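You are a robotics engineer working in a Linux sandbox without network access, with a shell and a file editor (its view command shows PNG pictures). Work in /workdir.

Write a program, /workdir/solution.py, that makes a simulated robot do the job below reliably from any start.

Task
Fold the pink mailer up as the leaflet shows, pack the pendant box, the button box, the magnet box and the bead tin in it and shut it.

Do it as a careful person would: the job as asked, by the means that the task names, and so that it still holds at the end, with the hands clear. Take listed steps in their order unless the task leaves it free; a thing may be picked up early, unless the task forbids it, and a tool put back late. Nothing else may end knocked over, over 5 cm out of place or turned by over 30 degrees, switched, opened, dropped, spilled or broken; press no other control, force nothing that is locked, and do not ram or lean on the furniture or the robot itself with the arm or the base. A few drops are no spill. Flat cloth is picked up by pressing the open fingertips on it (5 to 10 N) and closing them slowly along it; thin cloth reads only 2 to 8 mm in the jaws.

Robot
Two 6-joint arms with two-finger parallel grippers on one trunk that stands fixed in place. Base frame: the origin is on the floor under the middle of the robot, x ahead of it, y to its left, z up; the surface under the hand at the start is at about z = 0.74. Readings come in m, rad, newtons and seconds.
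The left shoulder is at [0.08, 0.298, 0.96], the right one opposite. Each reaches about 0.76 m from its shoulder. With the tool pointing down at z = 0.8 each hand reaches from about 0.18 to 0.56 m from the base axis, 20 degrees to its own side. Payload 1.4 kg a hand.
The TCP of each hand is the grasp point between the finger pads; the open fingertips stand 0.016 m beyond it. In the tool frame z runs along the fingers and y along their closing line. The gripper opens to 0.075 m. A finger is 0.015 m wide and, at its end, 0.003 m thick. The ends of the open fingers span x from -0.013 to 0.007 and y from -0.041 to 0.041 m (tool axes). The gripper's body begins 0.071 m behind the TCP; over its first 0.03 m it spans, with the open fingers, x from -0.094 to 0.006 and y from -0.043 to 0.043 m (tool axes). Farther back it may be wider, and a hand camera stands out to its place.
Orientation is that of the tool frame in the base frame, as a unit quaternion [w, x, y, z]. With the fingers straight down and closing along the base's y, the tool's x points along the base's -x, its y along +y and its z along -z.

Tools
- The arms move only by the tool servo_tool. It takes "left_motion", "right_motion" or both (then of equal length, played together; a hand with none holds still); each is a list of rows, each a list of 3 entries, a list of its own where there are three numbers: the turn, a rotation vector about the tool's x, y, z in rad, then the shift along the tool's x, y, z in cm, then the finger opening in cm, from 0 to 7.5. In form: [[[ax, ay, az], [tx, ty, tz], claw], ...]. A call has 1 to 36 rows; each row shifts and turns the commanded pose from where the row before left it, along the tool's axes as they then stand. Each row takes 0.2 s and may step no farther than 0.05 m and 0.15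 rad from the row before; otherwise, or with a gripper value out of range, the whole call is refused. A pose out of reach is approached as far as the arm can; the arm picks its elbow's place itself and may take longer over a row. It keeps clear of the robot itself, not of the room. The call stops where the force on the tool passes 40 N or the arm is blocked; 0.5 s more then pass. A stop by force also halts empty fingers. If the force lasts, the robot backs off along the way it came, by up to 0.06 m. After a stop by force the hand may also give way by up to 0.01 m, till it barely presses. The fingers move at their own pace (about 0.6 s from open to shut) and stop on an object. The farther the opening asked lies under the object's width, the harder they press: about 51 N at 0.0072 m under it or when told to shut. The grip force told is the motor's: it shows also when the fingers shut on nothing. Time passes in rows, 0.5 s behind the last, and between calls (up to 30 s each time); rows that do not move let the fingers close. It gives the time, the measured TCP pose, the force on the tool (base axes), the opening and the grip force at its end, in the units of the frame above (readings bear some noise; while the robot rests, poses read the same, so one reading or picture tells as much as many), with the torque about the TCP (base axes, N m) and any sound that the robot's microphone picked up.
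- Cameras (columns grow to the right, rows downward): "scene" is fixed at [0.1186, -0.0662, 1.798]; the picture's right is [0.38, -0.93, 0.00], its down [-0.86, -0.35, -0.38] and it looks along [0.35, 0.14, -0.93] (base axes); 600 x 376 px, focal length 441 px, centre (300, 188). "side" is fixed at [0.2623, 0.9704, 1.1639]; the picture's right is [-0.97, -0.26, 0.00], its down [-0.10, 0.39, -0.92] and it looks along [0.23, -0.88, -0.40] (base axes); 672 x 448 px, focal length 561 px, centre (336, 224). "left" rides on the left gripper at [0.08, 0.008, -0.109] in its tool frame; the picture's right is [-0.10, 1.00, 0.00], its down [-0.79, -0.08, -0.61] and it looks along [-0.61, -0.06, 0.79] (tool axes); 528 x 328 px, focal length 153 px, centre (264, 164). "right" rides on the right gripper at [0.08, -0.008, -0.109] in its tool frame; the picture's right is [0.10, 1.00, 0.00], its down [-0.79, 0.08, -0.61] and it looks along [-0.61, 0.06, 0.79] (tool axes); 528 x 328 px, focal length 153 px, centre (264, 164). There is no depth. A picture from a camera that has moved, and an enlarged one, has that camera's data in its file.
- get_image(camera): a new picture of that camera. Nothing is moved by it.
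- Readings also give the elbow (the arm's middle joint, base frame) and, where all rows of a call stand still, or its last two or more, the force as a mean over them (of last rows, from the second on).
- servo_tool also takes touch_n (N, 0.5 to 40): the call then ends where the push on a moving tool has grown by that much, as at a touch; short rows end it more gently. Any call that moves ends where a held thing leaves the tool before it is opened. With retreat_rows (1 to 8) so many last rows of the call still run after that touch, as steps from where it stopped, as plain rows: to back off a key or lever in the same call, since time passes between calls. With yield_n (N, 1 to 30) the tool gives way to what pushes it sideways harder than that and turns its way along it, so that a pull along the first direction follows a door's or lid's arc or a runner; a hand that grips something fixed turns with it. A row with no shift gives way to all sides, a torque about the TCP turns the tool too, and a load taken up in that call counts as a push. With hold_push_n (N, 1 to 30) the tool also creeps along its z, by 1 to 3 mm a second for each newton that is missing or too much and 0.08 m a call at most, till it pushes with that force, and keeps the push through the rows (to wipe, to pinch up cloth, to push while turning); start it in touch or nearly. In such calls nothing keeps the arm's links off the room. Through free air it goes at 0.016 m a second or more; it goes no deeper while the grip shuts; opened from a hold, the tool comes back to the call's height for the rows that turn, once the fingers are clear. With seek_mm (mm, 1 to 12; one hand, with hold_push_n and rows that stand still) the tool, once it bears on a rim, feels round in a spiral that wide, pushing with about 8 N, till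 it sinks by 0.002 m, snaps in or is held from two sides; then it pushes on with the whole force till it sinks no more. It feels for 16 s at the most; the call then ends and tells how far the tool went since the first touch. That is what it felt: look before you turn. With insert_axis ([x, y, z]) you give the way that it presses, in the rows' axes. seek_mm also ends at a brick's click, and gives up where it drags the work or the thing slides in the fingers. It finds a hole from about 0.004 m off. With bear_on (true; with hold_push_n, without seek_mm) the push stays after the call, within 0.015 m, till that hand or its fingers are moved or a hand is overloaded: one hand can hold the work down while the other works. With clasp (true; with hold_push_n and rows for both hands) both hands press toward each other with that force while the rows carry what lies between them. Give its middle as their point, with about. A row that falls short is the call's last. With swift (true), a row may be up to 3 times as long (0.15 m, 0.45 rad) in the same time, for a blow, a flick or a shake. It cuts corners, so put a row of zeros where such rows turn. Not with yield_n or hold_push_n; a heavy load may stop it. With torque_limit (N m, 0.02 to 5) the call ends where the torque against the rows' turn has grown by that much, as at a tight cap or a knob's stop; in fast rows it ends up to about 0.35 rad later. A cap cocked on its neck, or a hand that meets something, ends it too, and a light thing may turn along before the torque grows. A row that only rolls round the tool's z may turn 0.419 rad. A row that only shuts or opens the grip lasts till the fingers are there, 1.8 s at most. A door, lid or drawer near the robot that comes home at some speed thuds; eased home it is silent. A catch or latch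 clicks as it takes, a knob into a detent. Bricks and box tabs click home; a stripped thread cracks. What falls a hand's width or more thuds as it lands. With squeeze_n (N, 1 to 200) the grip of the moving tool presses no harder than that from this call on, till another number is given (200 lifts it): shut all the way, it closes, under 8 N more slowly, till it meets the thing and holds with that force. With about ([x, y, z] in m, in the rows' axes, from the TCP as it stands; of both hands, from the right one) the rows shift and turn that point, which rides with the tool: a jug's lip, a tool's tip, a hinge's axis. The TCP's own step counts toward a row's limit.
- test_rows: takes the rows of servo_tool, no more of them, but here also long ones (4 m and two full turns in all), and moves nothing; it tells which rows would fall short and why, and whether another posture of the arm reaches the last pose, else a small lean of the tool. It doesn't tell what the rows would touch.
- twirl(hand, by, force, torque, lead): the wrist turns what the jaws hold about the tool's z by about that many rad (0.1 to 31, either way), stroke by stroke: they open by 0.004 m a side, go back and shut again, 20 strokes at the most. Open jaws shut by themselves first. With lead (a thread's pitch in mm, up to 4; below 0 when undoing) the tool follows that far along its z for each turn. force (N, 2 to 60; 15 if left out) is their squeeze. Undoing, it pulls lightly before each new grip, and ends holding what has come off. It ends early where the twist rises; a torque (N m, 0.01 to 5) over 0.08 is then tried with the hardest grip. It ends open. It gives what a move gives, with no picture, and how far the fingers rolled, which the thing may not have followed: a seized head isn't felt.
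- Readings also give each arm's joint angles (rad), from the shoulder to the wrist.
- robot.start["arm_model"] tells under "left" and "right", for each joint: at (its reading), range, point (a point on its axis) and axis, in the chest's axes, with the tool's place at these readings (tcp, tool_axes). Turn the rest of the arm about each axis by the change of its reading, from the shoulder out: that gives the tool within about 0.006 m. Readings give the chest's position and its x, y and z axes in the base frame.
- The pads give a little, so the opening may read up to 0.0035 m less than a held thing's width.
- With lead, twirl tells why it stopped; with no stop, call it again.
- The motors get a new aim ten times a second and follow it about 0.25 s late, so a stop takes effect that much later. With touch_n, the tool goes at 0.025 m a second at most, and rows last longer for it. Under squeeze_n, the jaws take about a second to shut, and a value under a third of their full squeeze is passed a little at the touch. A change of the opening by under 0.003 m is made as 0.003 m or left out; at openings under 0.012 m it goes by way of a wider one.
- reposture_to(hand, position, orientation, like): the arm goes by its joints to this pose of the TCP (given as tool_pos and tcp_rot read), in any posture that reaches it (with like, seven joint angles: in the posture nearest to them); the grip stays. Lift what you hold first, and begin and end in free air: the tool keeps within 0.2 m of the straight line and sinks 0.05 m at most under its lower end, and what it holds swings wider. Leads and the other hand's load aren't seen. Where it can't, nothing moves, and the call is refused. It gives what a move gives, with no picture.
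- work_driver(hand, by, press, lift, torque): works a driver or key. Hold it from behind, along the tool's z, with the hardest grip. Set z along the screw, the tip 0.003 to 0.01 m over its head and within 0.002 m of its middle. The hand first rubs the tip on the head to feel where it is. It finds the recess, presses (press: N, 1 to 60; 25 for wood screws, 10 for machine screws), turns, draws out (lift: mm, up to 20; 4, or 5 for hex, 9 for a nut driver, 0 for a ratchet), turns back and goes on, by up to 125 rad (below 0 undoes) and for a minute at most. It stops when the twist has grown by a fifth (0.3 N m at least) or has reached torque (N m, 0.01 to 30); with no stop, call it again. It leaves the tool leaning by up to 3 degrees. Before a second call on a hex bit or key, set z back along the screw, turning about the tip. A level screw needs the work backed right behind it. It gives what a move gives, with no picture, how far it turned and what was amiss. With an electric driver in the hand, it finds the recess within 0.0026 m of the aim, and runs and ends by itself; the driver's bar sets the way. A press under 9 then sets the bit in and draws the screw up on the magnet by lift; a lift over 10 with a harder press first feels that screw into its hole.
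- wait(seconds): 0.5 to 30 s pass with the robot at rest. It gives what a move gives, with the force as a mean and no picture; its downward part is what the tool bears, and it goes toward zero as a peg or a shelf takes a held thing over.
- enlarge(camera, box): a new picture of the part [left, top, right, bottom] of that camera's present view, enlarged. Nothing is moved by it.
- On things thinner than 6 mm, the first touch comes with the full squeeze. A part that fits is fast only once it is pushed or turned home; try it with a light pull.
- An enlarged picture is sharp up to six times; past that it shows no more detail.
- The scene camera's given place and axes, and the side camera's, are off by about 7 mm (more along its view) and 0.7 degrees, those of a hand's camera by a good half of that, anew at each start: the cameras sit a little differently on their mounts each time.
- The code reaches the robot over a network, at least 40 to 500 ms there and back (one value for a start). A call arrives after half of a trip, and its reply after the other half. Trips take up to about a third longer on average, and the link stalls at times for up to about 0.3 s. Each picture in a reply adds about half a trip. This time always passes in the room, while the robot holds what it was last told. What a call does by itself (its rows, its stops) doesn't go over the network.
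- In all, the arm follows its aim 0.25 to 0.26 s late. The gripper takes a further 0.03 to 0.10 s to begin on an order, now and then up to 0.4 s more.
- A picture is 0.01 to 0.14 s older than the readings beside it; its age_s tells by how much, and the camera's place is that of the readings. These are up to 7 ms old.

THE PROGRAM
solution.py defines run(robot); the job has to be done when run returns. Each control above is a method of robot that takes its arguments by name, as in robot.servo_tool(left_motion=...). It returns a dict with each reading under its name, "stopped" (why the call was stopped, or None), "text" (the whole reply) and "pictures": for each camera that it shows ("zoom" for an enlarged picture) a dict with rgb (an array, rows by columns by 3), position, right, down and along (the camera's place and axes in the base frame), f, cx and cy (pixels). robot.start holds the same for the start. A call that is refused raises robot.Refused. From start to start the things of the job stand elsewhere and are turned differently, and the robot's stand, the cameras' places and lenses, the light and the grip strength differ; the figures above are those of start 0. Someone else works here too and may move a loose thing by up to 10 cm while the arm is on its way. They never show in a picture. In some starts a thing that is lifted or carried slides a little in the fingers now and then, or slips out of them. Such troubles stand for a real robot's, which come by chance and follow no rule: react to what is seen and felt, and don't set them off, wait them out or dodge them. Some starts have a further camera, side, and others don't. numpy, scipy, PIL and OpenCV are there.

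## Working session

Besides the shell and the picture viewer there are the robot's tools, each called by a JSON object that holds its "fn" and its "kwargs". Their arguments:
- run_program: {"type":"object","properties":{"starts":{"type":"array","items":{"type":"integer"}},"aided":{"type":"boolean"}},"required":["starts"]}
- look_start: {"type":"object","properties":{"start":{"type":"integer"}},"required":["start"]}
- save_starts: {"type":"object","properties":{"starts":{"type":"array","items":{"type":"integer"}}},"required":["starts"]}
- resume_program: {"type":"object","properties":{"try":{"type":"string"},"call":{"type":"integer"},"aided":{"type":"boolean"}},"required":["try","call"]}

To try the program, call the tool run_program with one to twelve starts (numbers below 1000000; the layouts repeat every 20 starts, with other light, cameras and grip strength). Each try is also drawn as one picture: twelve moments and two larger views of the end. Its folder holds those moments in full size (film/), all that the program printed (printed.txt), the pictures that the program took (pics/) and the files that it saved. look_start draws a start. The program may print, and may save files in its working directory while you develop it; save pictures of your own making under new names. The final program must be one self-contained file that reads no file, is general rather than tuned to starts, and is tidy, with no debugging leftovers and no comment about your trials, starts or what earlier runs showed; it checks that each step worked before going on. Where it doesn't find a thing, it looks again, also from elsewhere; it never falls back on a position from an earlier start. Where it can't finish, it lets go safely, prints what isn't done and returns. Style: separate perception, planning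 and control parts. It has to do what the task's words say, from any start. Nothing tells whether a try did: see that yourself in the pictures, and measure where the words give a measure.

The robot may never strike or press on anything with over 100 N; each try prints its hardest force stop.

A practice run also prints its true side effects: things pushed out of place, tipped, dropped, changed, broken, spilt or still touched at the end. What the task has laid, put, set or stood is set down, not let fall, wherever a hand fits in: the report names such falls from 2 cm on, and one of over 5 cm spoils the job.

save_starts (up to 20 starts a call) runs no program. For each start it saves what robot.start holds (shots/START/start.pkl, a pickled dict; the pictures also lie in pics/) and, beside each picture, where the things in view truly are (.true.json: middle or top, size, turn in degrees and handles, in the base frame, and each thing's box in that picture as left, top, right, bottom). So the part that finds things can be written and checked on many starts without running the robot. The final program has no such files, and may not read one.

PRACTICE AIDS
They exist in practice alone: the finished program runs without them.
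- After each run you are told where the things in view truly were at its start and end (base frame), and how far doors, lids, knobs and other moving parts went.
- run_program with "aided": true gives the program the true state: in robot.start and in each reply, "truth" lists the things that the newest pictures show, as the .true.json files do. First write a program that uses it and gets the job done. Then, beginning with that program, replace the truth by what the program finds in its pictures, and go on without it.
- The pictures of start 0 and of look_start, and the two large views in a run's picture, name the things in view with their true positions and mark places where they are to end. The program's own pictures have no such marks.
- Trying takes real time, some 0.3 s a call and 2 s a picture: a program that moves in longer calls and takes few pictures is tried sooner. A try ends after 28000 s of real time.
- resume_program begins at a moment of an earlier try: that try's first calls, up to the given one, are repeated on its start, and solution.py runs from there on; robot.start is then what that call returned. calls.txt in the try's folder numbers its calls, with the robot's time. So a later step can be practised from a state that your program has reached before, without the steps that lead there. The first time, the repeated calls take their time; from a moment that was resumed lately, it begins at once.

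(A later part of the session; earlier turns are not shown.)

View /workdir/runs/085_start71/film.png

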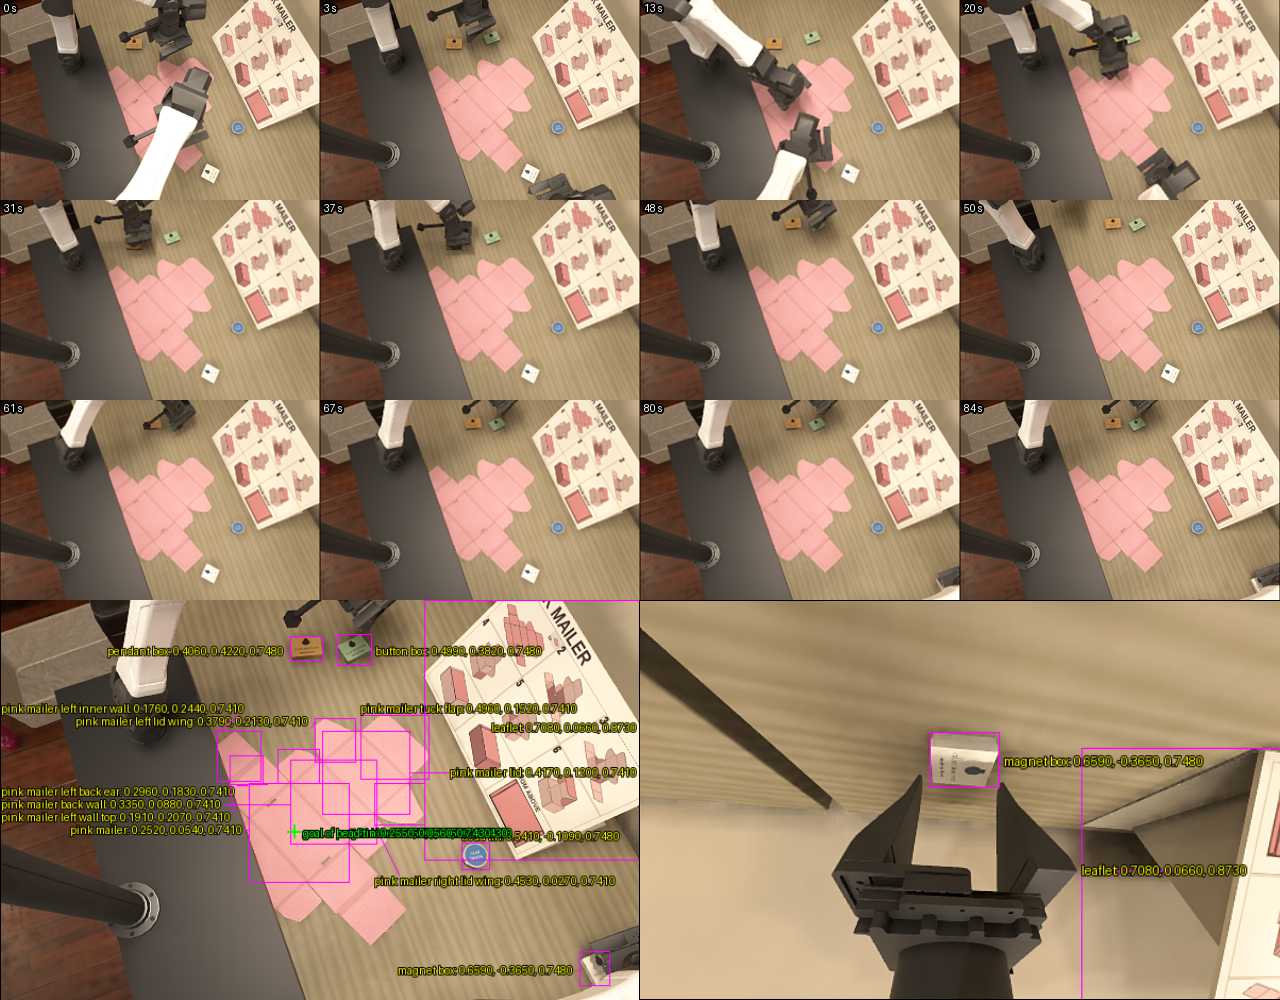

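```bash
cd /workdir && cat src/25_table.py src/30_eyes.py; sed -n 1,140p src/35_plan.py
```

```text
class TableMap(Plan):
    """What a view of the scene camera tells about the table round the mailer."""

    def __init__(self, view, box):
        super().__init__(4.0)
        self.x, self.y = np.moveaxis(self.places, -1, 0)
        colour, self.shown = self.draw(view, view.colour)
        mailer = self.draw(view, view.silhouette(box.corners(), 8))[0] > 0
        self.taken = ndimage.binary_opening((self.unlike_wood(colour, self.shown & ~mailer, box) > 1) & self.shown & ~mailer)
        blobs, count = ndimage.label(ndimage.binary_fill_holes(self.taken) & self.shown & ~mailer)
        areas = np.bincount(blobs.ravel()) * self.cell**2
        self.spots = [spot for k in range(1, count + 1) if 700 < areas[k] < 9000 for spot in self.middles(blobs == k)]
        fixed = self.taken & (areas[blobs] >= 9000) & (np.abs(self.y) < 200)
        self.front = np.max(self.x[fixed & (self.x < box.origin[0])], initial=100)
        self.back = np.min(self.x[fixed & (self.x > box.origin[0])], initial=900)

    def unlike_wood(self, colour, shown, box):
        """Over 1 where a cell's colour is not the table's, which is fitted outward from the mailer. Shade counts little."""
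        x, y = (self.x - box.origin[0] - 40) / 400, (self.y - box.origin[1]) / 400
        terms = np.stack([np.ones_like(x), x, y, x * x, x * y, y * y], -1)
        wood = np.median(colour[shown & (np.abs(x) < 0.35) & (np.abs(y) < 1.1)], 0)
        for reach in (0.4, 0.5, 0.7, 1, 1, 1):
            light = (colour - wood).mean(-1)
            tint = np.linalg.norm(colour - wood - light[..., None], axis=-1)
            unlike = np.linalg.norm([tint / 0.09, np.maximum(light, 0) / 0.25, np.minimum(light, 0) / 0.7], axis=0)
            bare = shown & (unlike < 0.8) & (light > -0.25) & (np.abs(x) < reach) & (np.abs(y) < 1.4)
            wood = terms @ np.linalg.lstsq(terms[bare], colour[bare], rcond=None)[0]
        return unlike

    def middles(self, blob):
        """The middle of each thing in a blob."""
        depth = ndimage.distance_transform_edt(blob) * self.cell
        while depth.max() > 11:
            spot = self.places[np.unravel_index(depth.argmax(), depth.shape)]
            depth[np.linalg.norm(self.places - spot, axis=-1) < 42] = 0
            yield spot


def top_outline(name):
    """Points round an item's top, or the round tin's label, and the way outward at each."""
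    if name == "bead tin":
        outward = np.array([(cos(t), sin(t)) for t in np.arange(32) * 360 / 32])
        return outward * TIN_LABEL / 2, outward
    sides = vec((1, 0), (0, 1), (-1, 0), (0, -1))
    points = [(out + share * out[::-1]) * ITEMS[name] / 2 for out in sides for share in np.linspace(-0.8, 0.8, 8)]
    return np.array(points), np.repeat(sides, 8, 0)


def colour_gap(a, b):
    """How far two colours differ, with a change of brightness at half weight."""
    return np.linalg.norm(a - b - (a - b).mean(-1, keepdims=True) / 2, axis=-1)


def fit_item(view, name, near, reach, z=TABLE + ITEM_HEIGHT):
    """Where within reach of near the item's top fits best: a step all round its outline, and one hue inside."""
    half = reach + 50
    plan = Plan(0.5, near - half, near + half)
    colour, shown = plan.draw(view, view.colour, z)
    points, outward = top_outline(name)
    best = Item(name, near, 0.0, 0.0)
    for span, step, swing, gap in ((reach, 2.0, np.arange(-90, 90, 5), 2.5), (3, 0.5, np.arange(-6, 6.1, 1.5), 1.5)):
        shifts = np.arange(-span, span + 0.1, step)
        centres = best.xy + np.stack(np.meshgrid(shifts, shifts), -1).reshape(-1, 2)
        found = []
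        for yaw in [0.0] if name == "bead tin" else best.yaw + swing:
            rings = np.array([points - gap * outward, points + gap * outward]) @ turn(yaw * UP)[:2, :2].T
            cells = plan.cells(centres[:, None] + rings[:, None])
            (inside, outside), weight = colour[cells], shown[cells].all(0)
            own = (inside * weight[..., None]).sum(1, keepdims=True) / np.maximum(weight.sum(1), 1)[:, None, None]
            contrast = 2 * colour_gap(inside, outside) - colour_gap(inside, own)
            scores = (np.tanh(contrast / 0.2) * weight).sum(1) / (0.7 * weight.sum(1) + 0.3 * len(points))
            found.append(Item(name, centres[scores.argmax()], yaw, scores.max()))
        best = max(found, key=lambda item: item.score)
    return best


class Eyes:
    """Takes the pictures, learns the errors of the cameras and the arms, and follows the mailer."""

    def __init__(self, arms):
        self.arms, self.errors = arms, arms.errors
        start = arms.robot.start["pictures"]
        self.errors["scene"] = np.zeros(6)
        self.doubt = np.diag(vec(5, 5, 8, 0.5, 0.5, 0.5, *[7, 7, 4, 0.6, 1, 1, 2.3, 1.8, 3.2] * 2) ** 2)
        self.whole = {"scene": View(start["scene"])}
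        for hand in HANDS:
            self.whole[hand] = View(start[hand], hand, arms.as_read(hand))
            self.errors[hand + " mount"] = fit_mount([self.whole[hand]])

    def prepare(self, picture, name):
        """A view with its camera set right and the arms hidden."""
        view = View(picture, name, self.arms.as_read(name) if name in HANDS else None)
        view.camera = view.placed(self.errors)
        for hand in HANDS:
            solids = arm_solids(hand, self.arms.pose(hand))
            view.hidden |= view.silhouette(solids[8:16], 3) if hand == name else view.silhouette(solids, 10)
        return view

    def take(self, name):
        return self.prepare(self.arms.call("get_image", camera=name)["pictures"][name], name)

    def close_up(self, points, margin=30, name="scene"):
        """An enlarged view of these points."""
        whole = self.whole[name]
        height, width = whole.hidden.shape
        camera = whole.placed(self.errors)
        if name in HANDS:
            now = self.arms.pose(name)
            camera = rigid(now.R, now.p) @ np.linalg.inv(rigid(whole.pose.R, whole.pose.p)) @ whole.given
        pixels = whole.project(np.concatenate([points + margin * vec(x, y, 0) for x in (-1, 1) for y in (-1, 1)]), camera)
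        low = np.clip(pixels.min(0), 0, (width - 20, height - 20))
        high = np.clip(pixels.max(0), low + 20, (width, height))
        return self.prepare(self.arms.call("enlarge", camera=name, box=np.r_[low, high].astype(int).tolist())["pictures"]["zoom"], name)

    def views(self, box, hands):
        return [self.close_up(outline_points(box.panel_frames()), 30, name) for name in ("scene", *hands)]

    def learn(self, guess, views):
        """The fit of the flat blank and of the errors. A hand's view that stays at odds with it is left out."""
        spread = {"x": 25, "y": 25, "yaw": 5}
        fit = Fit(Fit(guess, views[:1], self.errors, spread).refine((30, 20, 14, 10, 6, 4)).box, views, self.errors, spread, self.doubt)
        for view in views[1:]:
            fit.align(view)
        fit.refine((20, 14, 10, 6, 4, 2.5, 2.5))
        return fit if len(fit.fitting) == len(views) or views[0] not in fit.fitting else self.learn(guess, fit.fitting)

    def find_flat(self, box=None):
        """The flat blank, or None. Each sight of it also tells more about the errors."""
        for guess in (box, None) if box else (None,):
            guess = guess or search_mailer(self.take("scene"), Mailer((400, 0, TABLE), 0), 500, 180)
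            fit = self.learn(guess, self.views(guess, ()) + [self.take(hand) for hand in HANDS])
            seen(self, fit)
            if fit.score() > 0.5:
                self.errors.update({name: fit.errors[name] for name in ("scene",) + HANDS})
                self.doubt = fit.covariance[:len(self.doubt), :len(self.doubt)]
                return fit.box
        return None

    def follow(self, box, doubtful, fixed, hands):
        """The mailer as the scene camera and these hands now show it, or None."""
        for moved_off in (False, True):
            guess = search_mailer(self.take("scene"), box, 160, 60) if moved_off else box
            fit = fit_folds(self.views(guess, hands), self.errors, guess, doubtful, fixed)
            seen(self, fit, guess, doubtful, fixed)
            if fit.score() > 0.45:
                return fit.box.folded({"base": 0.0})
        return None

    def identify(self, names, near, reach=20, camera="scene", z=TABLE + ITEM_HEIGHT):
        """Which of these items lies within reach of a place, or None."""
        view = self.close_up(vec(*near, z)[None], reach + 50, camera)
        fits = [fit_item(view, name, near, reach, z) for name in names]
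        seen_item(self, view, fits)
        best = max(fits, key=lambda item: item.score)
        return best if best.score > (0.8 if camera == "scene" else 0.65) else None

    def scan_table(self, box, wanted):
        """A map of the table, and the items found on it. wanted: their names, each with the place to look at first."""
        view = self.take("scene")
        table, items = TableMap(view, box), {}
        for spot in sorted(table.spots, key=lambda spot: min(np.linalg.norm(spot - place) for place in wanted.values())):
            near = view.on_plane(view.project(vec(*spot, TABLE)), TABLE + ITEM_HEIGHT)[:2]
            item = table.front < near[0] < 830 and self.identify(ITEMS, near, 16)
            if item and (item.name not in items or item.score > items[item.name].score):
                items[item.name] = item
            if all(name in items and items[name].score > 0.95 for name in wanted):
                break
        return table, items


# ----------------------------------------------------------------------------
# Planning: where a hand has to be, for a mailer in a given state. Places and
# directions are written in the mailer's frame.
# ----------------------------------------------------------------------------

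FRONTWARD = (0, -1, 0)


def offset(box, pose, by, w=None):
    return shifted(pose, box.direction(by), w)


def backed(pose, distance, w=None):
    """The pose drawn back along the fingers."""
    return shifted(pose, -distance * pose.R[:, 2], w)


def at_rest(box, hand):
    """Beside the mailer, where the hand's camera sees all of it."""
    return over_table(hand, max(box.origin[0] - 60, 320), 280, 185, 20, 15, 10)._replace(w=0.0)


def in_place(box, x):
    """The mailer square in front of the robot, with its lid away."""
    return Mailer((x, 0, TABLE), -90, box.folds)


def is_near(box, goal, shift, swing):
    return np.linalg.norm(box.origin - goal.origin) < shift and abs(wrap(box.yaw - goal.yaw)) < swing


def pinning(box, hand, x, y, lean, forward):
    """Shut fingers on the flat card, leaning toward the hand's own side."""
    return box.tool((x, y, BOARD), (-SIDE[hand] * tan(lean), tan(forward), -1), FRONTWARD)


def on_handle(box, w=0.0, slope=0.0):
    """The left hand astride the creased inner wall, with the blank raised by slope about its right end."""
    raised = box.folded({"left inner": max(box.folds["left inner"], 30)})
    pose = raised.tool((-216, 24, BOARD / 2), (1, 0, 0), FRONTWARD, w, panel="left inner")
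    return moved(nudge(np.r_[0, 0, 0, box.direction((0, slope, 0))], box.world((INNER_EDGE, 0, 0))), pose)


def on_edge(box, hand, a, w=0.0, outer=0.0):
    """A hand astride an inner wall that is folded by a."""
    s, bent = SIDE[hand], box.folded(dict(zip(side_panels(hand), (outer, 0, a))))
    return bent.tool((s * 216, -8, BOARD / 2), (-s, 0.25, 0), FRONTWARD, w, panel=hand + " inner")


def on_ear(box, wall, angle, bend, w=0.0, lower=None):
    """The right hand astride an ear that is bent against its wall. lower: the gap to the finger beneath."""
    side, skew, y = (1, 15, 88) if wall == "back" else (-1, 28, 98)
    ear = f"right {wall} ear"
    tip = (101, side * y, BOARD / 2 + (0 if lower is None else w / 2 - lower))
    return box.folded({wall: angle, ear: bend}).tool(tip, (-cos(skew), -side * sin(skew), 0), FRONTWARD, w, panel=ear)


def behind_back_wall(box, a):
    """The right hand's shut fingers behind the lid, and from 130 degrees on behind the wall itself."""
    r = np.interp(a, (100, 118, 132), (198, 150, 66))
    gap = max(4.5, 27 * cos(a) + 6 * sin(a))
    tip = (np.interp(a, (70, 100), (30, -10)), FRONT + r * cos(a) + gap * sin(a), max(BOARD / 2 + r * sin(a) - gap * cos(a), 10))
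    return box.tool(tip, (np.interp(a, (100, 135), (-1, -0.6)), np.interp(a, (90, 125, 145), (0.25, -0.35, -0.25)), -0.7), FRONTWARD)


def height_over_wall(box, wall, a, point):
    """How far a point lies outside the middle of a wall that is folded by a."""
    return BOARD / 2 - apply(np.linalg.inv(box.folded({wall: a}).panel_frames()[wall]), point)[2]


def against_wing(box, hand, a, way):
    """Shut fingers against a flat wing, with the back wall at a: behind it (way 1) or in front of it (way -1)."""
    s, gap = SIDE[hand], 8 if way > 0 else -5
    return box.tool((s * 112, FRONT + 134 * cos(a) + gap * sin(a), 134 * sin(a) - gap * cos(a)), (-s, 0.15, -0.6), -UP)


def before_front_wall(box, a, tilt=30.0):
    """The right hand's shut fingers against the front wall: its edge rides up their flank, then their tip pushes."""
    if a < 90 - tilt:
        y, z = -FRONT - WALL * cos(a) + 22 * sin(tilt) - 8 * cos(tilt), WALL * sin(a) - 22 * cos(tilt) - 8 * sin(tilt)
    else:
        r = np.interp(a, (70, 100), (56, 65))
        y, z = -FRONT - r * cos(a) - 4.5 * sin(a), BOARD / 2 + r * sin(a) - 4.5 * cos(a)
    return box.tool((-45, y, max(z, 8)), (-0.25, tan(tilt), -1), (1, 0, 0))


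def on_front_wall(box, hand, w=0.0, a=88.0, x=62.0, lean=30.0):
    """A hand astride the upright front wall."""
    s = SIDE[hand]
    return box.folded({"front": a}).tool((s * x, -RIM + 34, BOARD / 2), (-s * sin(lean), cos(lean), 0), (s, 0, 0), w, panel="front")


def ear_point(box, hand, wall, a, gap, height):
    """A point just outside an ear that is folded by a, in the mailer's frame."""
    ear = f"{hand} {wall} ear"
    flat = (SIDE[hand] * (EAR_FOLD + 35), (FRONT + height) * (1 if wall == "back" else -1), BOARD / 2 - gap)
    return box.local(apply(box.folded({ear: a}).panel_frames()[ear], flat))


def under_wing(box, hand, a, gap=6.0):
    """Shut fingers that come in from the side, below the lid's wing, to start a back ear."""
    s, swing, pitch = SIDE[hand], np.interp(a, (0, 50, 100), (0, 12, 35)), np.interp(box.folds[hand + " inner"], (36, 52), (46, 51))
    return box.tool(ear_point(box, hand, "back", a, gap, 14), (-s * cos(swing), sin(swing), -tan(pitch)), (-s * sin(swing), -cos(swing), 0))


def outside_ear(box, hand, wall, a, gap=0.0):
    """Shut fingers that come from above and push an ear round. They rise as they go, which lifts its corner over the slot."""
    s = SIDE[hand]
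    if wall == "back":
        lean, forward, height = 33, np.interp(a, (60, 90, 120, 140, 165), (20, 16, 16, 20, 27)), np.interp(a, (60, 110), (12, 17))
    else:
        lean, forward, height = 38, np.interp(a, (0, 140), (14, -2)), np.interp(a, (30, 110), (14, 28))
    tip = ear_point(box, hand, wall, a, gap + np.interp(a, (0, 90, 150), (5, 7, 5)), height)
    return box.tool(tip, (-s * tan(lean), tan(forward), -1), (s, 0, 0))


def with_side(box, hand, outer, fold):
    """The mailer with an outer wall raised, and the two folds above it bent by fold in all."""
    top = np.interp(fold, (35, 100, 180), (0, 25, 90))
    return box.folded({hand + " outer": outer, hand + " top": top, hand + " inner": fold - top})


def on_inner(box, hand, outer, fold, w=0.0):
    """A hand astride the free edge of an inner wall."""
    s = SIDE[hand]
    return with_side(box, hand, outer, fold).tool((s * 216, -12, BOARD / 2), (-s, 0.36, 0), FRONTWARD, w, panel=hand + " inner")


def scooping(box, hand, outer):
    """An open hand with one fingertip on the outer wall. The other finger turns the inner wall over."""
    s = SIDE[hand]
    lean, forward, w, y = (np.interp(outer, (45, 90), values) for values in ((58, 27), (10, 27), (62, 67), (-10, 4)))
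    tip = (s * (SIDE_FOLD + 56 * cos(outer) + 3 * sin(outer)), y, BOARD / 2 + 56 * sin(outer) - 3 * cos(outer))
    return box.tool(tip, (-s * tan(lean), tan(forward) / cos(lean), -1), FRONTWARD, w, -s)


def squeezing(box, hand, fold):
    """One finger on the upright outer wall, the other on the inner wall as that comes down."""
```

```bash
cd /workdir && sed -n 140,299p src/35_plan.py
```

```text
    """One finger on the upright outer wall, the other on the inner wall as that comes down."""
    s, lean = SIDE[hand], np.interp(fold, (90, 110, 180), (25, 22, 0))
    flat = (s * (INNER_FOLD + 54), 9, -np.interp(fold, (90, 160), (2.5, 0)))
    tip = box.local(apply(with_side(box, hand, 90, fold).panel_frames()[hand + " inner"], flat))
    return box.tool(tip, (-s * tan(lean), tan(29), -1), FRONTWARD, (SIDE_FOLD + 2 - s * tip[0]) / cos(lean), s)


def on_side_wall(box, hand, w=0.0, y=-8.0, forward=26.0, z=38.0):
    """A hand astride a finished side wall."""
    return box.tool((SIDE[hand] * EAR_FOLD, y, z), (0, tan(forward), -1), FRONTWARD, w)


def over_side_wall(box, hand, w, z, roll=0.0):
    """A hand astride a rolled side wall, leaning so that its palm can bear on the top. roll turns the fingertips outward."""
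    s = SIDE[hand]
    return moved(nudge(np.r_[0, 0, 0, box.direction((0, -s * roll, 0))], box.world((s * EAR_FOLD, 0, 81))), on_side_wall(box, hand, w, 13, 32, z))


def on_tuck(box, hand, w=0.0):
    """A hand astride a corner of the tuck flap."""
    s, lean = SIDE[hand], max(72 - box.folds["back"] - box.folds["lid"] - box.folds["tuck"], 0)
    tip, pointing, camera = (s * 40, TUCK_FOLD + 42, BOARD / 2), (-s * cos(20), -sin(20) * cos(lean), -sin(20) * sin(lean)), (0, -cos(lean), -sin(lean))
    return box.tool(tip, pointing, camera, w, panel="tuck")


def round_wing(box, hand, a, behind=0.0):
    """One finger behind the lid, the other on a wing that is folded by a."""
    s, reach, gap = SIDE[hand], 46, np.interp(a, (0, 90, 160), (4.5, 2.5, 1.5))
    out, ahead = reach * cos(a) + gap * sin(a), BOARD / 2 + reach * sin(a) - gap * cos(a)
    return box.tool((s * (WING_FOLD + out), 184, ahead - behind), (-s, -0.45, 0), (0, -1, 0), max(ahead + 1, 0), s, panel="lid")


def on_rim(box, hand):
    """Shut fingers on top of a side wall, clear of the lid and its wings."""
    s = SIDE[hand]
    return box.tool((s * 78.5, -18, 81), (-s * tan(33), tan(15), -1), FRONTWARD)


def over_ridge(box, hand, tilt, gap=0.0):
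    """One finger on the tuck flap and the other behind the lid."""
    s, frames = SIDE[hand], box.panel_frames()
    front = box.local(apply(frames["tuck"], (s * 25, TUCK_FOLD + 46, -1 - gap)))
    to_lid = np.linalg.inv(frames["lid"]) @ box.frame()
    w = -(apply(to_lid, front)[2] + 1 + gap) / (to_lid[2, :3] @ vec(0, cos(tilt), sin(tilt)))
    return box.tool(front, (-s * tan(32), sin(tilt), -cos(tilt)), (s, 0, 0), np.clip(w, 40, 74), s)


def on_lid(box, hand, lid, back=34.0):
    """The rear finger on the lid, which is folded by so much, this far from the tuck's fold."""
    s, tilt, w = SIDE[hand], np.interp(lid, (62, 70, 90), (27, 12, -8)), np.interp(lid, (62, 70), (56, 74))
    tip = box.local(apply(with_lid(box, lid, 90).panel_frames()["lid"], (s * 25, TUCK_FOLD - back, -1)))
    return box.tool(tip, (-s * tan(32), sin(tilt), -cos(tilt)), (s, 0, 0), w, -s)


def with_lid(box, lid, tuck):
    return box.folded({"back": 89, "lid": lid, "tuck": tuck})


# ---- the things to pack. These places are in the base frame.

LEAN = 26.0  # with which the wedge of the fingers fits between the front wall and the lid
HOVER = 50.0
LOOKOUTS = ((230, 500, 200, 0, 0, 30), (260, 110, 150, 25, 0, 70), (420, 460, 170, 0, 10, 0))


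def over_table(hand, x, y, z, lean, forward, roll):
    """An open hand, y to its own side and z over the table, that leans to that side and has its camera rolled to it."""
    s = SIDE[hand]
    return Pose(vec(x, -s * y, TABLE + z), axes((tan(forward), s * tan(lean), -1), (-cos(roll), -s * sin(roll), 0)), 75.0)


def on_item(xy, heading, lean, z=TABLE + 3.5, w=75.0):
    """A hand that points down and toward the heading, with its fingertips either side of an item."""
    ahead = vec(cos(heading), sin(heading), 0)
    R = axes(ahead * sin(lean) - UP * cos(lean), -ahead)
    return Pose(vec(*xy, z) - R @ FINGERTIP, R, w)


def bearing(hand, xy):
    return np.degrees(np.arctan2(*(xy - shoulder(hand)[:2])[::-1]))


def touches(box, hand, pose, margin=8.0):
    """Whether a hand that comes down to this pose would meet the mailer's raised panels."""
    edges = outline_points(box.panel_frames())
    edges = edges[edges[:, 2] > TABLE + 10]
    points = (np.concatenate([edges - z * UP for z in range(0, 100, 20)]) - pose.p) @ pose.R
    hulls = [ConvexHull(piece).equations for piece in gripper_solids(hand, pose.w)]
    return any(((points @ hull[:, :3].T + hull[:, 3]).max(1) < margin).any() for hull in hulls)


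def grasps(hand, item, others, leans):
    """The ways to take an item, as heading, lean and width, the handiest first."""
    outward, ways = bearing(hand, item.xy), []
    for k in range(12 if item.name == "bead tin" else 4):
        heading = wrap(outward + 30 * k if item.name == "bead tin" else item.yaw + 90 * k)
        width = ITEMS[item.name][1 - k % 2]
        for lean in leans:
            pose = on_item(item.xy, heading, lean)
            leeway = min(joints_for(hand, shifted(pose, z * UP))[1] for z in (0, HOVER))
            gap = min([np.linalg.norm(fingertip(pose, finger)[:2] - other.xy) for finger in (1, -1) for other in others] + [50])
            if leeway > 3:
                cost = abs(wrap(heading - outward)) / 45 + (width - 44) / 16 + abs(lean - LEAN) / 15 + max(13 - leeway, 0) / 5 + (50 - gap) / 4
                ways.append((cost, heading, lean, width))
    return [way[1:] for way in sorted(ways)]


def into_box(box, hand, level, depth):
    """The way of a hand from beside the mailer to just over the stack. Its fingertips are depth above the item's underside."""
    s, top = SIDE[hand], BOARD + level * ITEM_HEIGHT
    places = ((s * 175, -25, 28), (s * 150, -25, WALL + 26), (0, -20, WALL + 26), (0, 0, WALL + 20), (0, 0, max(top + 10, 30)))
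    return [on_item(box.world(place)[:2], box.yaw + 90, LEAN, TABLE + place[2] + depth, 0) for place in places]


def slide_stages(start, goal, count):
    """The flat blank on its way, turning about its hub."""
    stages = []
    for share in np.linspace(0, 1, count):
        yaw = start.yaw + share * wrap(goal.yaw - start.yaw)
        hub = start.world(HUB) + share * (goal.world(HUB) - start.world(HUB))
        stages.append(Mailer(hub - turn(yaw * UP) @ HUB, yaw, start.folds))
    return stages


def next_stroke(box, goal):
    """As far toward the goal as the hands can turn the blank at one go."""
    swing = wrap(goal.yaw - box.yaw)
    yaw = box.yaw + swing / np.ceil(abs(swing) / 50 + 1e-6)
    return Mailer(goal.world(HUB) - turn(yaw * UP) @ HUB, yaw, box.folds)


def finger_spot(hand, stages, edge):
    """The point of the blank by which a hand best drags it through these stages."""
    grid = np.stack(np.meshgrid(np.arange(-230, 231, 10.0), np.arange(-120, 291, 10.0)), -1).reshape(-1, 2)
    spots = vec(*[(*p, BOARD) for p in grid if any(cv2.pointPolygonTest(panel.outline.astype(np.float32), tuple(p), True) > 11 for panel in PANELS.values())])
    places = np.array([stage.world(spots) for stage in stages])
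    ideal = np.array([(min(stage.world(HUB)[0], 400), stage.world(HUB)[1] - 150 * SIDE[hand]) for stage in stages])
    awkward = np.linalg.norm(places[..., :2] - ideal[:, None], axis=-1) + 4 * np.maximum(max(edge + 30, 280) - places[..., 0], 0)
    return spots[awkward.max(0).argmin()]


def clearance(table, box, goal):
    """For each cell of the map, its distance from where the mailer passes or the hands work on it."""
    used = (np.abs(table.y) < 315).astype(np.uint8)
    for _ in range(4):
        for stage in slide_stages(box, next_stroke(box, goal), 12):
            for corners in stage.corners():
                cv2.fillPoly(used, [np.transpose(table.cells(corners[:, :2])[::-1]).astype(np.int32)], 1)
        box = stage
    return ndimage.distance_transform_edt(used == 0) * table.cell


def parking_spot(table, clear, hand, others):
    """A bare place at the hand's side, out of the mailer's way."""
    def distance(xy):
        return np.linalg.norm(table.places - xy, axis=-1)

    bare = table.shown & ~table.taken | np.any([distance(spot) < 50 for spot in table.spots], 0)
    room = np.min([ndimage.distance_transform_edt(bare) * table.cell - 50, clear - 60] + [distance(other.xy) - 105 for other in others], 0)
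    return table.places[np.unravel_index((distance((440, -380 * SIDE[hand])) + 10 * np.maximum(-room, 0)).argmin(), room.shape)]
```

```bash
cd /workdir && cat dev/chk.py | head -90; cat dev/devx.py; cat dev/main.py; ls runs/085_start71 runs/085_start71/pics | head -40; head -c 1500 runs/085_start71/calls.txt
```

```text
"""design checks: chk(tag, box, left=pose, right=pose, touch=[panels the fingers may touch])"""
import os,sys; os.environ['DRY']='1'; sys.path[:0]=['/workdir','/workdir/dev']
import numpy as np, cv2, card as C, model as M, solution as S
from solution import *
from dry import KEY
SHOTS=[]
def FF(box):
    T0=box.frame().copy(); T0[:3,3]/=1000; return C.frames({KEY[n]:v for n,v in box.folds.items() if n in KEY},T0)
def chk(tag,box,show=False,lim=8,**P):
    F=FF(box); o=str(tag); B={}
    for h,p in P.items():
        q,m=S.joints_for(h,p); B[h]=M.bodies(h,np.radians(q),p.w/1000)
        o+=' |%s'%h[0]
        if m<15: o+=' IK%.0f(J%d)'%(m,np.argmin(np.minimum(q-S.JOINT_LOW,S.JOINT_HIGH-q))+1)
        lo=C.lowest([b for b in B[h] if b[0] not in('f+','f-')])
        if lo[0]<.77: o+=' low%.0f'%((lo[0]-.74)*1000)
        lo=C.lowest([b for b in B[h] if b[0] in('f+','f-')])
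        if lo[0]<.748: o+=' flow%.0f'%((lo[0]-.74)*1000)
        pts=np.vstack([M.ap(T,s.P) for k,s,T in B[h] if k!='upper']); d=np.maximum(pts[:,0]-.13,np.maximum(.80-pts[:,2],pts[:,2]-.87)).min()*1000
        if d<60: o+=' STAND%.0f'%d
        for grp,l in (([b for b in B[h] if b[0] in('f+','f-')],lim/2),([b for b in B[h] if b[0] not in('f+','f-')],lim*1.5)):
            for n,v in C.clear(grp,F).items():
                if v[0]*1000<l: o+=' %s:%s=%.0f'%(n,v[1],v[0]*1000)
    if len(B)==2:
        d=M.dist(B['left'],B['right'])
        if d[0]<.045: o+=' | gap %.0f %s %s'%(d[0]*1000,d[1],d[2])
    print(o)
    if show: SHOTS.append(({h:(p.p/1000,p.R,p.w/1000) for h,p in P.items()},F))
def draw(which='fs',W=330,H=270):
    im=[C.views(P,F,which,W=W,H=H) for P,F in SHOTS]; k=max(1,4//len(which))
    im+=[im[0]*0]*(-len(im)%k); cv2.imwrite('/workdir/pics/m.png',np.vstack([np.hstack(im[i:i+k]) for i in range(0,len(im),k)]))

# ---- development aids
import os, sys, glob, pickle, builtins, time
np.set_printoptions(precision=1,suppress=True,linewidth=220)
def log(*a):
    if os.environ.get('DRY'): builtins.print(*a); return
    with open('log.txt','a') as f: builtins.print(*a,file=f)
def print(*a):
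    if not os.environ.get('DRY'): log('PRINT',*a)
    builtins.print(*a)
def startno():
    m=re.search(r'start(\d+)',os.getcwd()); return int(m.group(1)) if m else int(os.environ.get('START',16))
TN={'front wall':'front','back wall':'back','lid':'lid','tuck flap':'tuck'}
for _h in HANDS: TN.update({_h+' front ear':_h+' front ear',_h+' back ear':_h+' back ear',_h+' lid wing':_h+' wing',_h+' outer wall':_h+' outer',_h+' wall top':_h+' top',_h+' inner wall':_h+' inner'})
def short(n): return {'base':'BASE','front':'FW','back':'BW','lid':'LID','tuck':'TK'}.get(n) or ''.join(w[0] for w in n.split()).upper()
class Spy:
    """wraps the robot: keeps truth, counts calls, records"""
    def __init__(s,robot):
        s.r=robot; s.start=robot.start; s.Refused=robot.Refused; s.n=0; s.things={}; s.fresh={}; s.rec=[]; s.note(robot.start); s.last=robot.start
    def note(s,r):
        if r.get('truth'):
            s.fresh={t['name']:t for t in r['truth']}; s.things.update(s.fresh)
    def folds(s,fresh=True): return {TN[n[12:]]:t['now'] for n,t in (s.fresh if fresh else s.things).items() if 'now' in t and n[12:] in TN}
    def __getattr__(s,name):
        def f(**k):
            r=getattr(s.r,name)(**k); s.n+=1; s.note(r)
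            if 'time' in r: s.last=r
            extra=[l for l in r['text'].split('\n') if l and not re.match(r'(time|left_|right_|chest|left joints|right joints|stops so far|picture|camera)',l) and 'changed by as much' not in l]
            if extra and name not in('get_image','enlarge','test_rows'): log('   [%d]'%s.n,' / '.join(extra)[:260])
            return r
        return f
def truth(s):
    """true base pose in my frame"""
    m=s.fresh.get('pink mailer')
    if not m: return None
    G=s.__dict__.get('gauge',np.eye(4)); return apply(G,np.array(m['centre'])*1000),m['yaw']+np.degrees(np.arctan2(G[1,0],G[0,0])),m['tilt']
def say(job,tag,*hands):
    if os.environ.get('DRY'): return
    s=job.arms.robot; a=job.arms; o='%d t%.0f %s'%(s.n,a.reading['time'],tag); b=job.box; M=b.frame()[:3,:3]
    I=lambda v:','.join('%d'%x for x in np.round(v))
    for h in hands:
        f=0
        if isinstance(h,tuple): h,f=h
        p=a.pose(h); o+=' |%s %s lag %s F %s'%(h[0],I(b.local(fingertip(p,f))),I(a.lag(h)@M),I(a.force(h)@M))+(' w%.0f'%p.w if p.w>2 else '')
        if h==hands[0] and re.match('rolled|closed$|press|eased',tag):
            att=lambda R:(lambda Q:'%.1f,%.0f,%.0f'%(np.degrees(np.arctan2(SIDE[h]*Q[0,2],-Q[2,2])),np.degrees(np.arctan2(Q[1,2],-Q[2,2])),np.degrees(np.arctan(SIDE[h]*Q[1,1]/Q[0,1]))))(M.T@R)
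            o+=' att %s told %s'%(att(p.R).split(',')[0],att(a.aim(h).R))
            Fo=s.folds(False); O,T_,N=[Fo.get(h+' '+n,0) for n in('outer','top','inner')]
            o+=' O%.1f T%.1f tab %.1f,%.1f%s'%(O,T_,83.2+77.1*cos(O)+6.8*cos(O+T_)+77.9*cos(O+T_+N),1.5+77.1*sin(O)+6.8*sin(O+T_)+77.9*sin(O+T_+N),'' if all(h+' '+n in s.folds() for n in('outer','top','inner')) else '?')
    m=truth(s)
    if m:
        d=b.local(m[0]); dy=wrap(m[1]-b.yaw)
        if np.abs(d[:2]).max()>1.5 or abs(dy)>.6 or m[2]: o+=' |box %s %+.0f t%s'%(I(d),dy,m[2])
    seen=s.__dict__.setdefault('said',{}); ch={n:v for n,v in s.folds().items() if abs(v-seen.get(n,0))>1.5}; seen.update(ch)
    log(o,'|',' '.join('%s=%.0f'%(short(n),v) for n,v in ch.items()))
def seen(eyes,fit,guess=None,doubtful=(),fixed=()):
    s=eyes.arms.robot; m=s.fresh.get('pink mailer'); b=fit.box; o='   see %d (%.0f,%.0f,%.1f) sc %.2f'%(s.n,*b.origin[:2],b.yaw,fit.score())
    if m and 'scene' in [n[0] for n in fit.names]:
        s.gauge=b.frame()@np.linalg.inv(Mailer((m['centre'][0]*1000,m['centre'][1]*1000,TABLE),m['yaw']).frame())
    elif m: t=truth(s); o+=' miss %s %.1f'%(b.local(t[0])[:2],wrap(t[1]-b.yaw))
    T=s.folds(False)
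    o+=' '+' '.join('%s=%.0f/%.0f'%(short(n),v,T.get(n,0)) for n,v in b.folds.items() if n in doubtful or abs(v-T.get(n,0))>4)
    log(o)
    s.looks=s.__dict__.get('looks',0)+1
    pickle.dump(dict(views=[dict(rgb=v.rgb.astype(np.uint8),f=v.f,centre=v.centre,given=v.given,name=v.name,pose=v.pose and tuple(v.pose),hidden=np.packbits(v.hidden)) for v in fit.views],errors=fit.known,
        doubtful=doubtful,fixed=fixed,start=((guess or fit.start).origin,(guess or fit.start).yaw,(guess or fit.start).folds),truth=truth(s),folds=T,things=s.things,gauge=s.__dict__.get('gauge')),open('see_%03d.pkl'%s.n,'wb'))
def seen_item(eyes,view,fits):
    s=eyes.arms.robot; b=max(fits,key=lambda i:i.score); t=s.fresh.get(b.name) or s.things.get(b.name); o='   item %d %s %s (%.0f,%.0f,%.0f) '%(s.n,view.name,b.name[:3],*b.xy,b.yaw)+' '.join('%.2f'%f.score for f in fits)
    if t:
        G=s.__dict__.get('gauge',np.eye(4)); c=apply(G,np.array(t['centre'])*1000); o+=' miss %s'%(c[:2]-b.xy)
        if b.name!='bead tin': o+=' %.0f'%wrap(t['yaw']+np.degrees(np.arctan2(G[1,0],G[0,0]))-b.yaw,90)
    log(o); v=view
    pickle.dump(dict(views=[dict(rgb=v.rgb.astype(np.uint8),f=v.f,centre=v.centre,given=v.given,name=v.name,pose=v.pose and tuple(v.pose),hidden=np.packbits(v.hidden))],errors=eyes.errors,start=((0,0,0),0),fits=[tuple(f) for f in fits],things=s.things,gauge=s.__dict__.get('gauge')),open('item_%03d.pkl'%s.n,'wb'))
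def tipped(job,a): job.tipped=a
def moving(job,*names): job.moving=names
def snap(job,X=(0,0,50),size=450,cam='side'):
    s=job.arms.robot
    if os.environ.get('DRY'): return s.snap(job)
    if 'cams' not in s.__dict__: s.cams=dict(s.start['pictures'])
    if cam not in s.cams or cam in HANDS: 
        try: s.cams[cam]=s.get_image(camera=cam)['pictures'][cam]
        except s.Refused: return snap(job,X,size,'scene')
        if cam in HANDS: return
    p=s.cams[cam]; d=job.box.world(X)/1000-p['position']; z=d@p['along']; H,W=p['rgb'].shape[:2]
    u=np.array([p['cx']+p['f']*(d@p['right'])/z,p['cy']+p['f']*(d@p['down'])/z]); hh=min(H/2,size/2000*p['f']/z); hw=hh*W/H
    u=np.clip(u,[hw,hh],[W-hw,H-hh]); s.enlarge(camera=cam,box=[int(u[0]-hw),int(u[1]-hh),int(u[0]+hw),int(u[1]+hh)])
def checkpoint(job,tag):
    s=job.arms.robot
    if os.environ.get('DRY'): log('== ',tag); return
    st=dict(tag=tag,n=s.n,time=s.last['time'],told={h:tuple(v) for h,v in job.arms.told.items()},errors=job.arms.errors,doubt=job.eyes.doubt,gauge=s.__dict__.get('gauge'),whole={k:{**v.__dict__,'pose':v.pose and tuple(v.pose),'rgb':0,'pink':0,'colour':0} for k,v in job.eyes.whole.items()},table=job.table and job.table.__dict__,items={k:tuple(v) for k,v in job.items.items()},box=job.box and (job.box.origin,job.box.yaw,job.box.folds),things=s.things,said=s.__dict__.get('said',{}),
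            cams={k:v for k,v in s.__dict__.get('cams',s.start['pictures']).items() if k in('side','scene')},extra={k:v for k,v in job.__dict__.items() if k in('clear','held_at','doubts','locked','busy','holder')},held=tuple(job.__dict__.get('held') or ()))
    pickle.dump(st,open('ck_%03d_%s_t%.2f.pkl'%(s.n,tag,st['time']),'wb')); log('== checkpoint',tag,'call',s.n,'t%.0f'%st['time'])
def revive(c,d):
    o=c.__new__(c); o.__dict__.update(d); return o
def begin(robot):
    s=Spy(robot); t=robot.start['time']
    if t<1: return Job(s),None
    run=open('/workdir/dev/from').read().split()[0]
    f=min(sorted(glob.glob('/workdir/runs/%s_start%d/ck_*.pkl'%(run,startno()))),key=lambda f:abs(float(f.rsplit('_t',1)[1][:-4])-t))
    st=pickle.load(open(f,'rb')); assert abs(st['time']-t)<8,(st['time'],t)
    if 'left_tool_pos' not in s.start: s.start={**s.start,**robot.wait(seconds=.5)}; st['n']+=1
    job=Job.__new__(Job); a=job.arms=Arms(s); a.errors=st['errors']; a.told={h:Pose(*v) for h,v in st['told'].items()}
    e=job.eyes=Eyes.__new__(Eyes); e.arms=a; e.errors=a.errors; e.doubt=st['doubt']; e.whole={k:revive(View,{**v,'pose':v['pose'] and Pose(*v['pose'])}) for k,v in st['whole'].items()}; job.table=st['table'] and revive(TableMap,st['table']); job.items={k:Item(*v) for k,v in st['items'].items()}
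    job.box=Mailer(*st['box']); s.things={**st['things'],**s.things}; s.said=st['said']; s.cams=st['cams']; s.n=st['n']; s.gauge=st['gauge']; job.__dict__.update(st['extra']); job.held=st.get('held') and Pose(*st['held'])
    log('resumed at',st['tag'],st['n']); return job,st['tag']
def stages(job,at,steps):
    att=job.attempt
    def attempt(step,*a):
        checkpoint(job,'%s-%s%d'%(job.stage,step.__name__.replace('_',''),job.arms.robot.n)); return att(step,*a)
    job.attempt=attempt; at=at and at.split('-')[0]
    names=[n for n,f in steps]; stop=open('/workdir/dev/stop').read().strip() if not os.environ.get('DRY') else ''
    for n,f in steps[names.index(at) if at else 0:]:
        try:
            job.stage=n; checkpoint(job,n)
            if n==stop or f is None: return
            f()
        except Exception as e:
            import traceback; log('FAILURE',repr(e),[(x.name,x.lineno) for x in traceback.extract_tb(e.__traceback__)[-4:]]); return
    checkpoint(job,'end')
def loadsee(f):
    d=pickle.load(open(f,'rb')); V=[]
    for x in d['views']:
        v=View(dict(rgb=x['rgb'],f=x['f'],cx=x['centre'][0],cy=x['centre'][1],right=x['given'][:3,0],down=x['given'][:3,1],along=x['given'][:3,2],position=x['given'][:3,3]/1000),x['name'],x['pose'] and Pose(*x['pose']))
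        v.hidden=np.unpackbits(x['hidden'])[:v.hidden.size].reshape(v.hidden.shape); v.camera=v.placed(d['errors']); V.append(v)
    d['views']=V; d['start']=Mailer(*d['start']); return d
def overlay(view,box,scale=1):
    img=np.ascontiguousarray(np.clip(view.rgb,0,255).astype(np.uint8)[...,::-1]); img[view.hidden>0]=img[view.hidden>0]*.6+np.array([60,0,0])
    img=cv2.resize(img,None,fx=scale,fy=scale,interpolation=cv2.INTER_CUBIC)
    i,px,n,d=pink_borders(view,box)
    if len(i):
        o,w=find_steps(view,px,n,np.clip(2.5*d,2.5,80))
        for p,oo,ww,dd in zip(px,o,w,d): cv2.circle(img,tuple(((p*scale-.5)*16).astype(int)),20,(0,255,0) if ww>.4 and abs(oo)<1.8*np.hypot(.5,.8*dd) else (255,0,0),-1,cv2.LINE_AA,4)
    return img
def loadpic(f):
    import json; from PIL import Image
    d=json.load(open(f[:-4]+'.json')); d['rgb']=np.array(Image.open(f).convert('RGB')); return d
def sheet(ims,cols,out='/workdir/pics/m.png'):
    H=max(i.shape[0] for i in ims); W=max(i.shape[1] for i in ims); ims=[np.pad(i,((0,H-i.shape[0]),(0,W-i.shape[1]),(0,0))) for i in ims]; ims+=[ims[0]*0]*(-len(ims)%cols)
    cv2.imwrite(out,np.vstack([np.hstack(ims[i:i+cols]) for i in range(0,len(ims),cols)]))
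def run(robot):
    job,at=begin(robot)
    tags=['cal','clear','place','walls','lears','lside','rears','rside','pack','flaps','shut']
    stages(job,at,[(t,f) for t,(n,f) in zip(tags,job.steps())]+[('end',None)])
    snap(job,(0,0,60),250)
runs/085_start71:
calls.txt
ck_000_cal_t0.00.pkl
ck_021_clear_t20.20.pkl
film
film.png
item_024.pkl
item_025.pkl
item_026.pkl
item_027.pkl
item_032.pkl
item_043.pkl
item_047.pkl
item_050.pkl
item_062.pkl
log.txt
pics
printed.txt
see_005.pkl
see_009.pkl
see_013.pkl
see_017.pkl
see_021.pkl
solution.py

runs/085_start71/pics:
000_left.json
000_left.png
000_right.json
000_right.png
000_scene.json
000_scene.png
000_side.json
000_side.png
002_scene.json
002_scene.png
003_zoom.json
003_zoom.png
004_left.json
004_left.png
1 2.3 s servo_tool
2 2.6 s get_image
3 3.2 s enlarge
4 3.6 s get_image
5 4.0 s get_image
6 6.8 s servo_tool
7 7.0 s enlarge
8 7.4 s get_image
9 7.8 s get_image
10 12.1 s servo_tool
11 12.3 s enlarge
12 12.7 s get_image
13 13.1 s get_image
14 15.6 s servo_tool
15 15.9 s enlarge
16 16.3 s get_image
17 16.7 s get_image
18 20.2 s servo_tool
19 20.4 s enlarge
20 20.8 s get_image
21 21.2 s get_image
22 25.0 s servo_tool
23 25.3 s get_image
24 25.8 s enlarge
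25 26.4 s enlarge
26 27.1 s enlarge
27 27.9 s enlarge
28 28.6 s test_rows
29 28.8 s test_rows
30 29.1 s test_rows
31 31.2 s servo_tool
32 31.5 s enlarge
33 32.9 s servo_tool
34 34.5 s servo_tool
35 36.9 s servo_tool
36 37.1 s test_rows
37 39.3 s servo_tool
38 41.0 s servo_tool
39 42.5 s servo_tool
40 43.8 s servo_tool
41 44.1 s test_rows
42 45.8 s servo_tool
43 46.2 s enlarge
44 47.8 s servo_tool
45 50.2 s servo_tool
46 50.5 s get_image
47 51.0 s enlarge
48 51.6 s test_rows
49 54.4 s servo_tool
50 54.6 s enlarge
51 55.9 s servo_tool
52 56.9 s servo_tool
53 58.5 s servo_tool
54 61.1 s servo_tool
55 61.4 s test_rows
56 62.9 s servo_tool
57 64.5 s servo_tool
58 65.9 s servo_tool
59 67.3 s servo_tool
60 67.5 s test_rows
61 70.3 s servo_tool
62 70.5 s enlarge
63 71.8 s servo_tool
64 73.5 s servo_tool
65 75.6 s servo_tool
66 75.9 s test_rows
67 76.1 s test_rows
68 76.4 s test_rows
69 79.5 s servo_tool
70 81.7 s servo_tool
71 82.7 s servo_tool
72 83.6 s servo_tool
73 83.9 s enlarge
```

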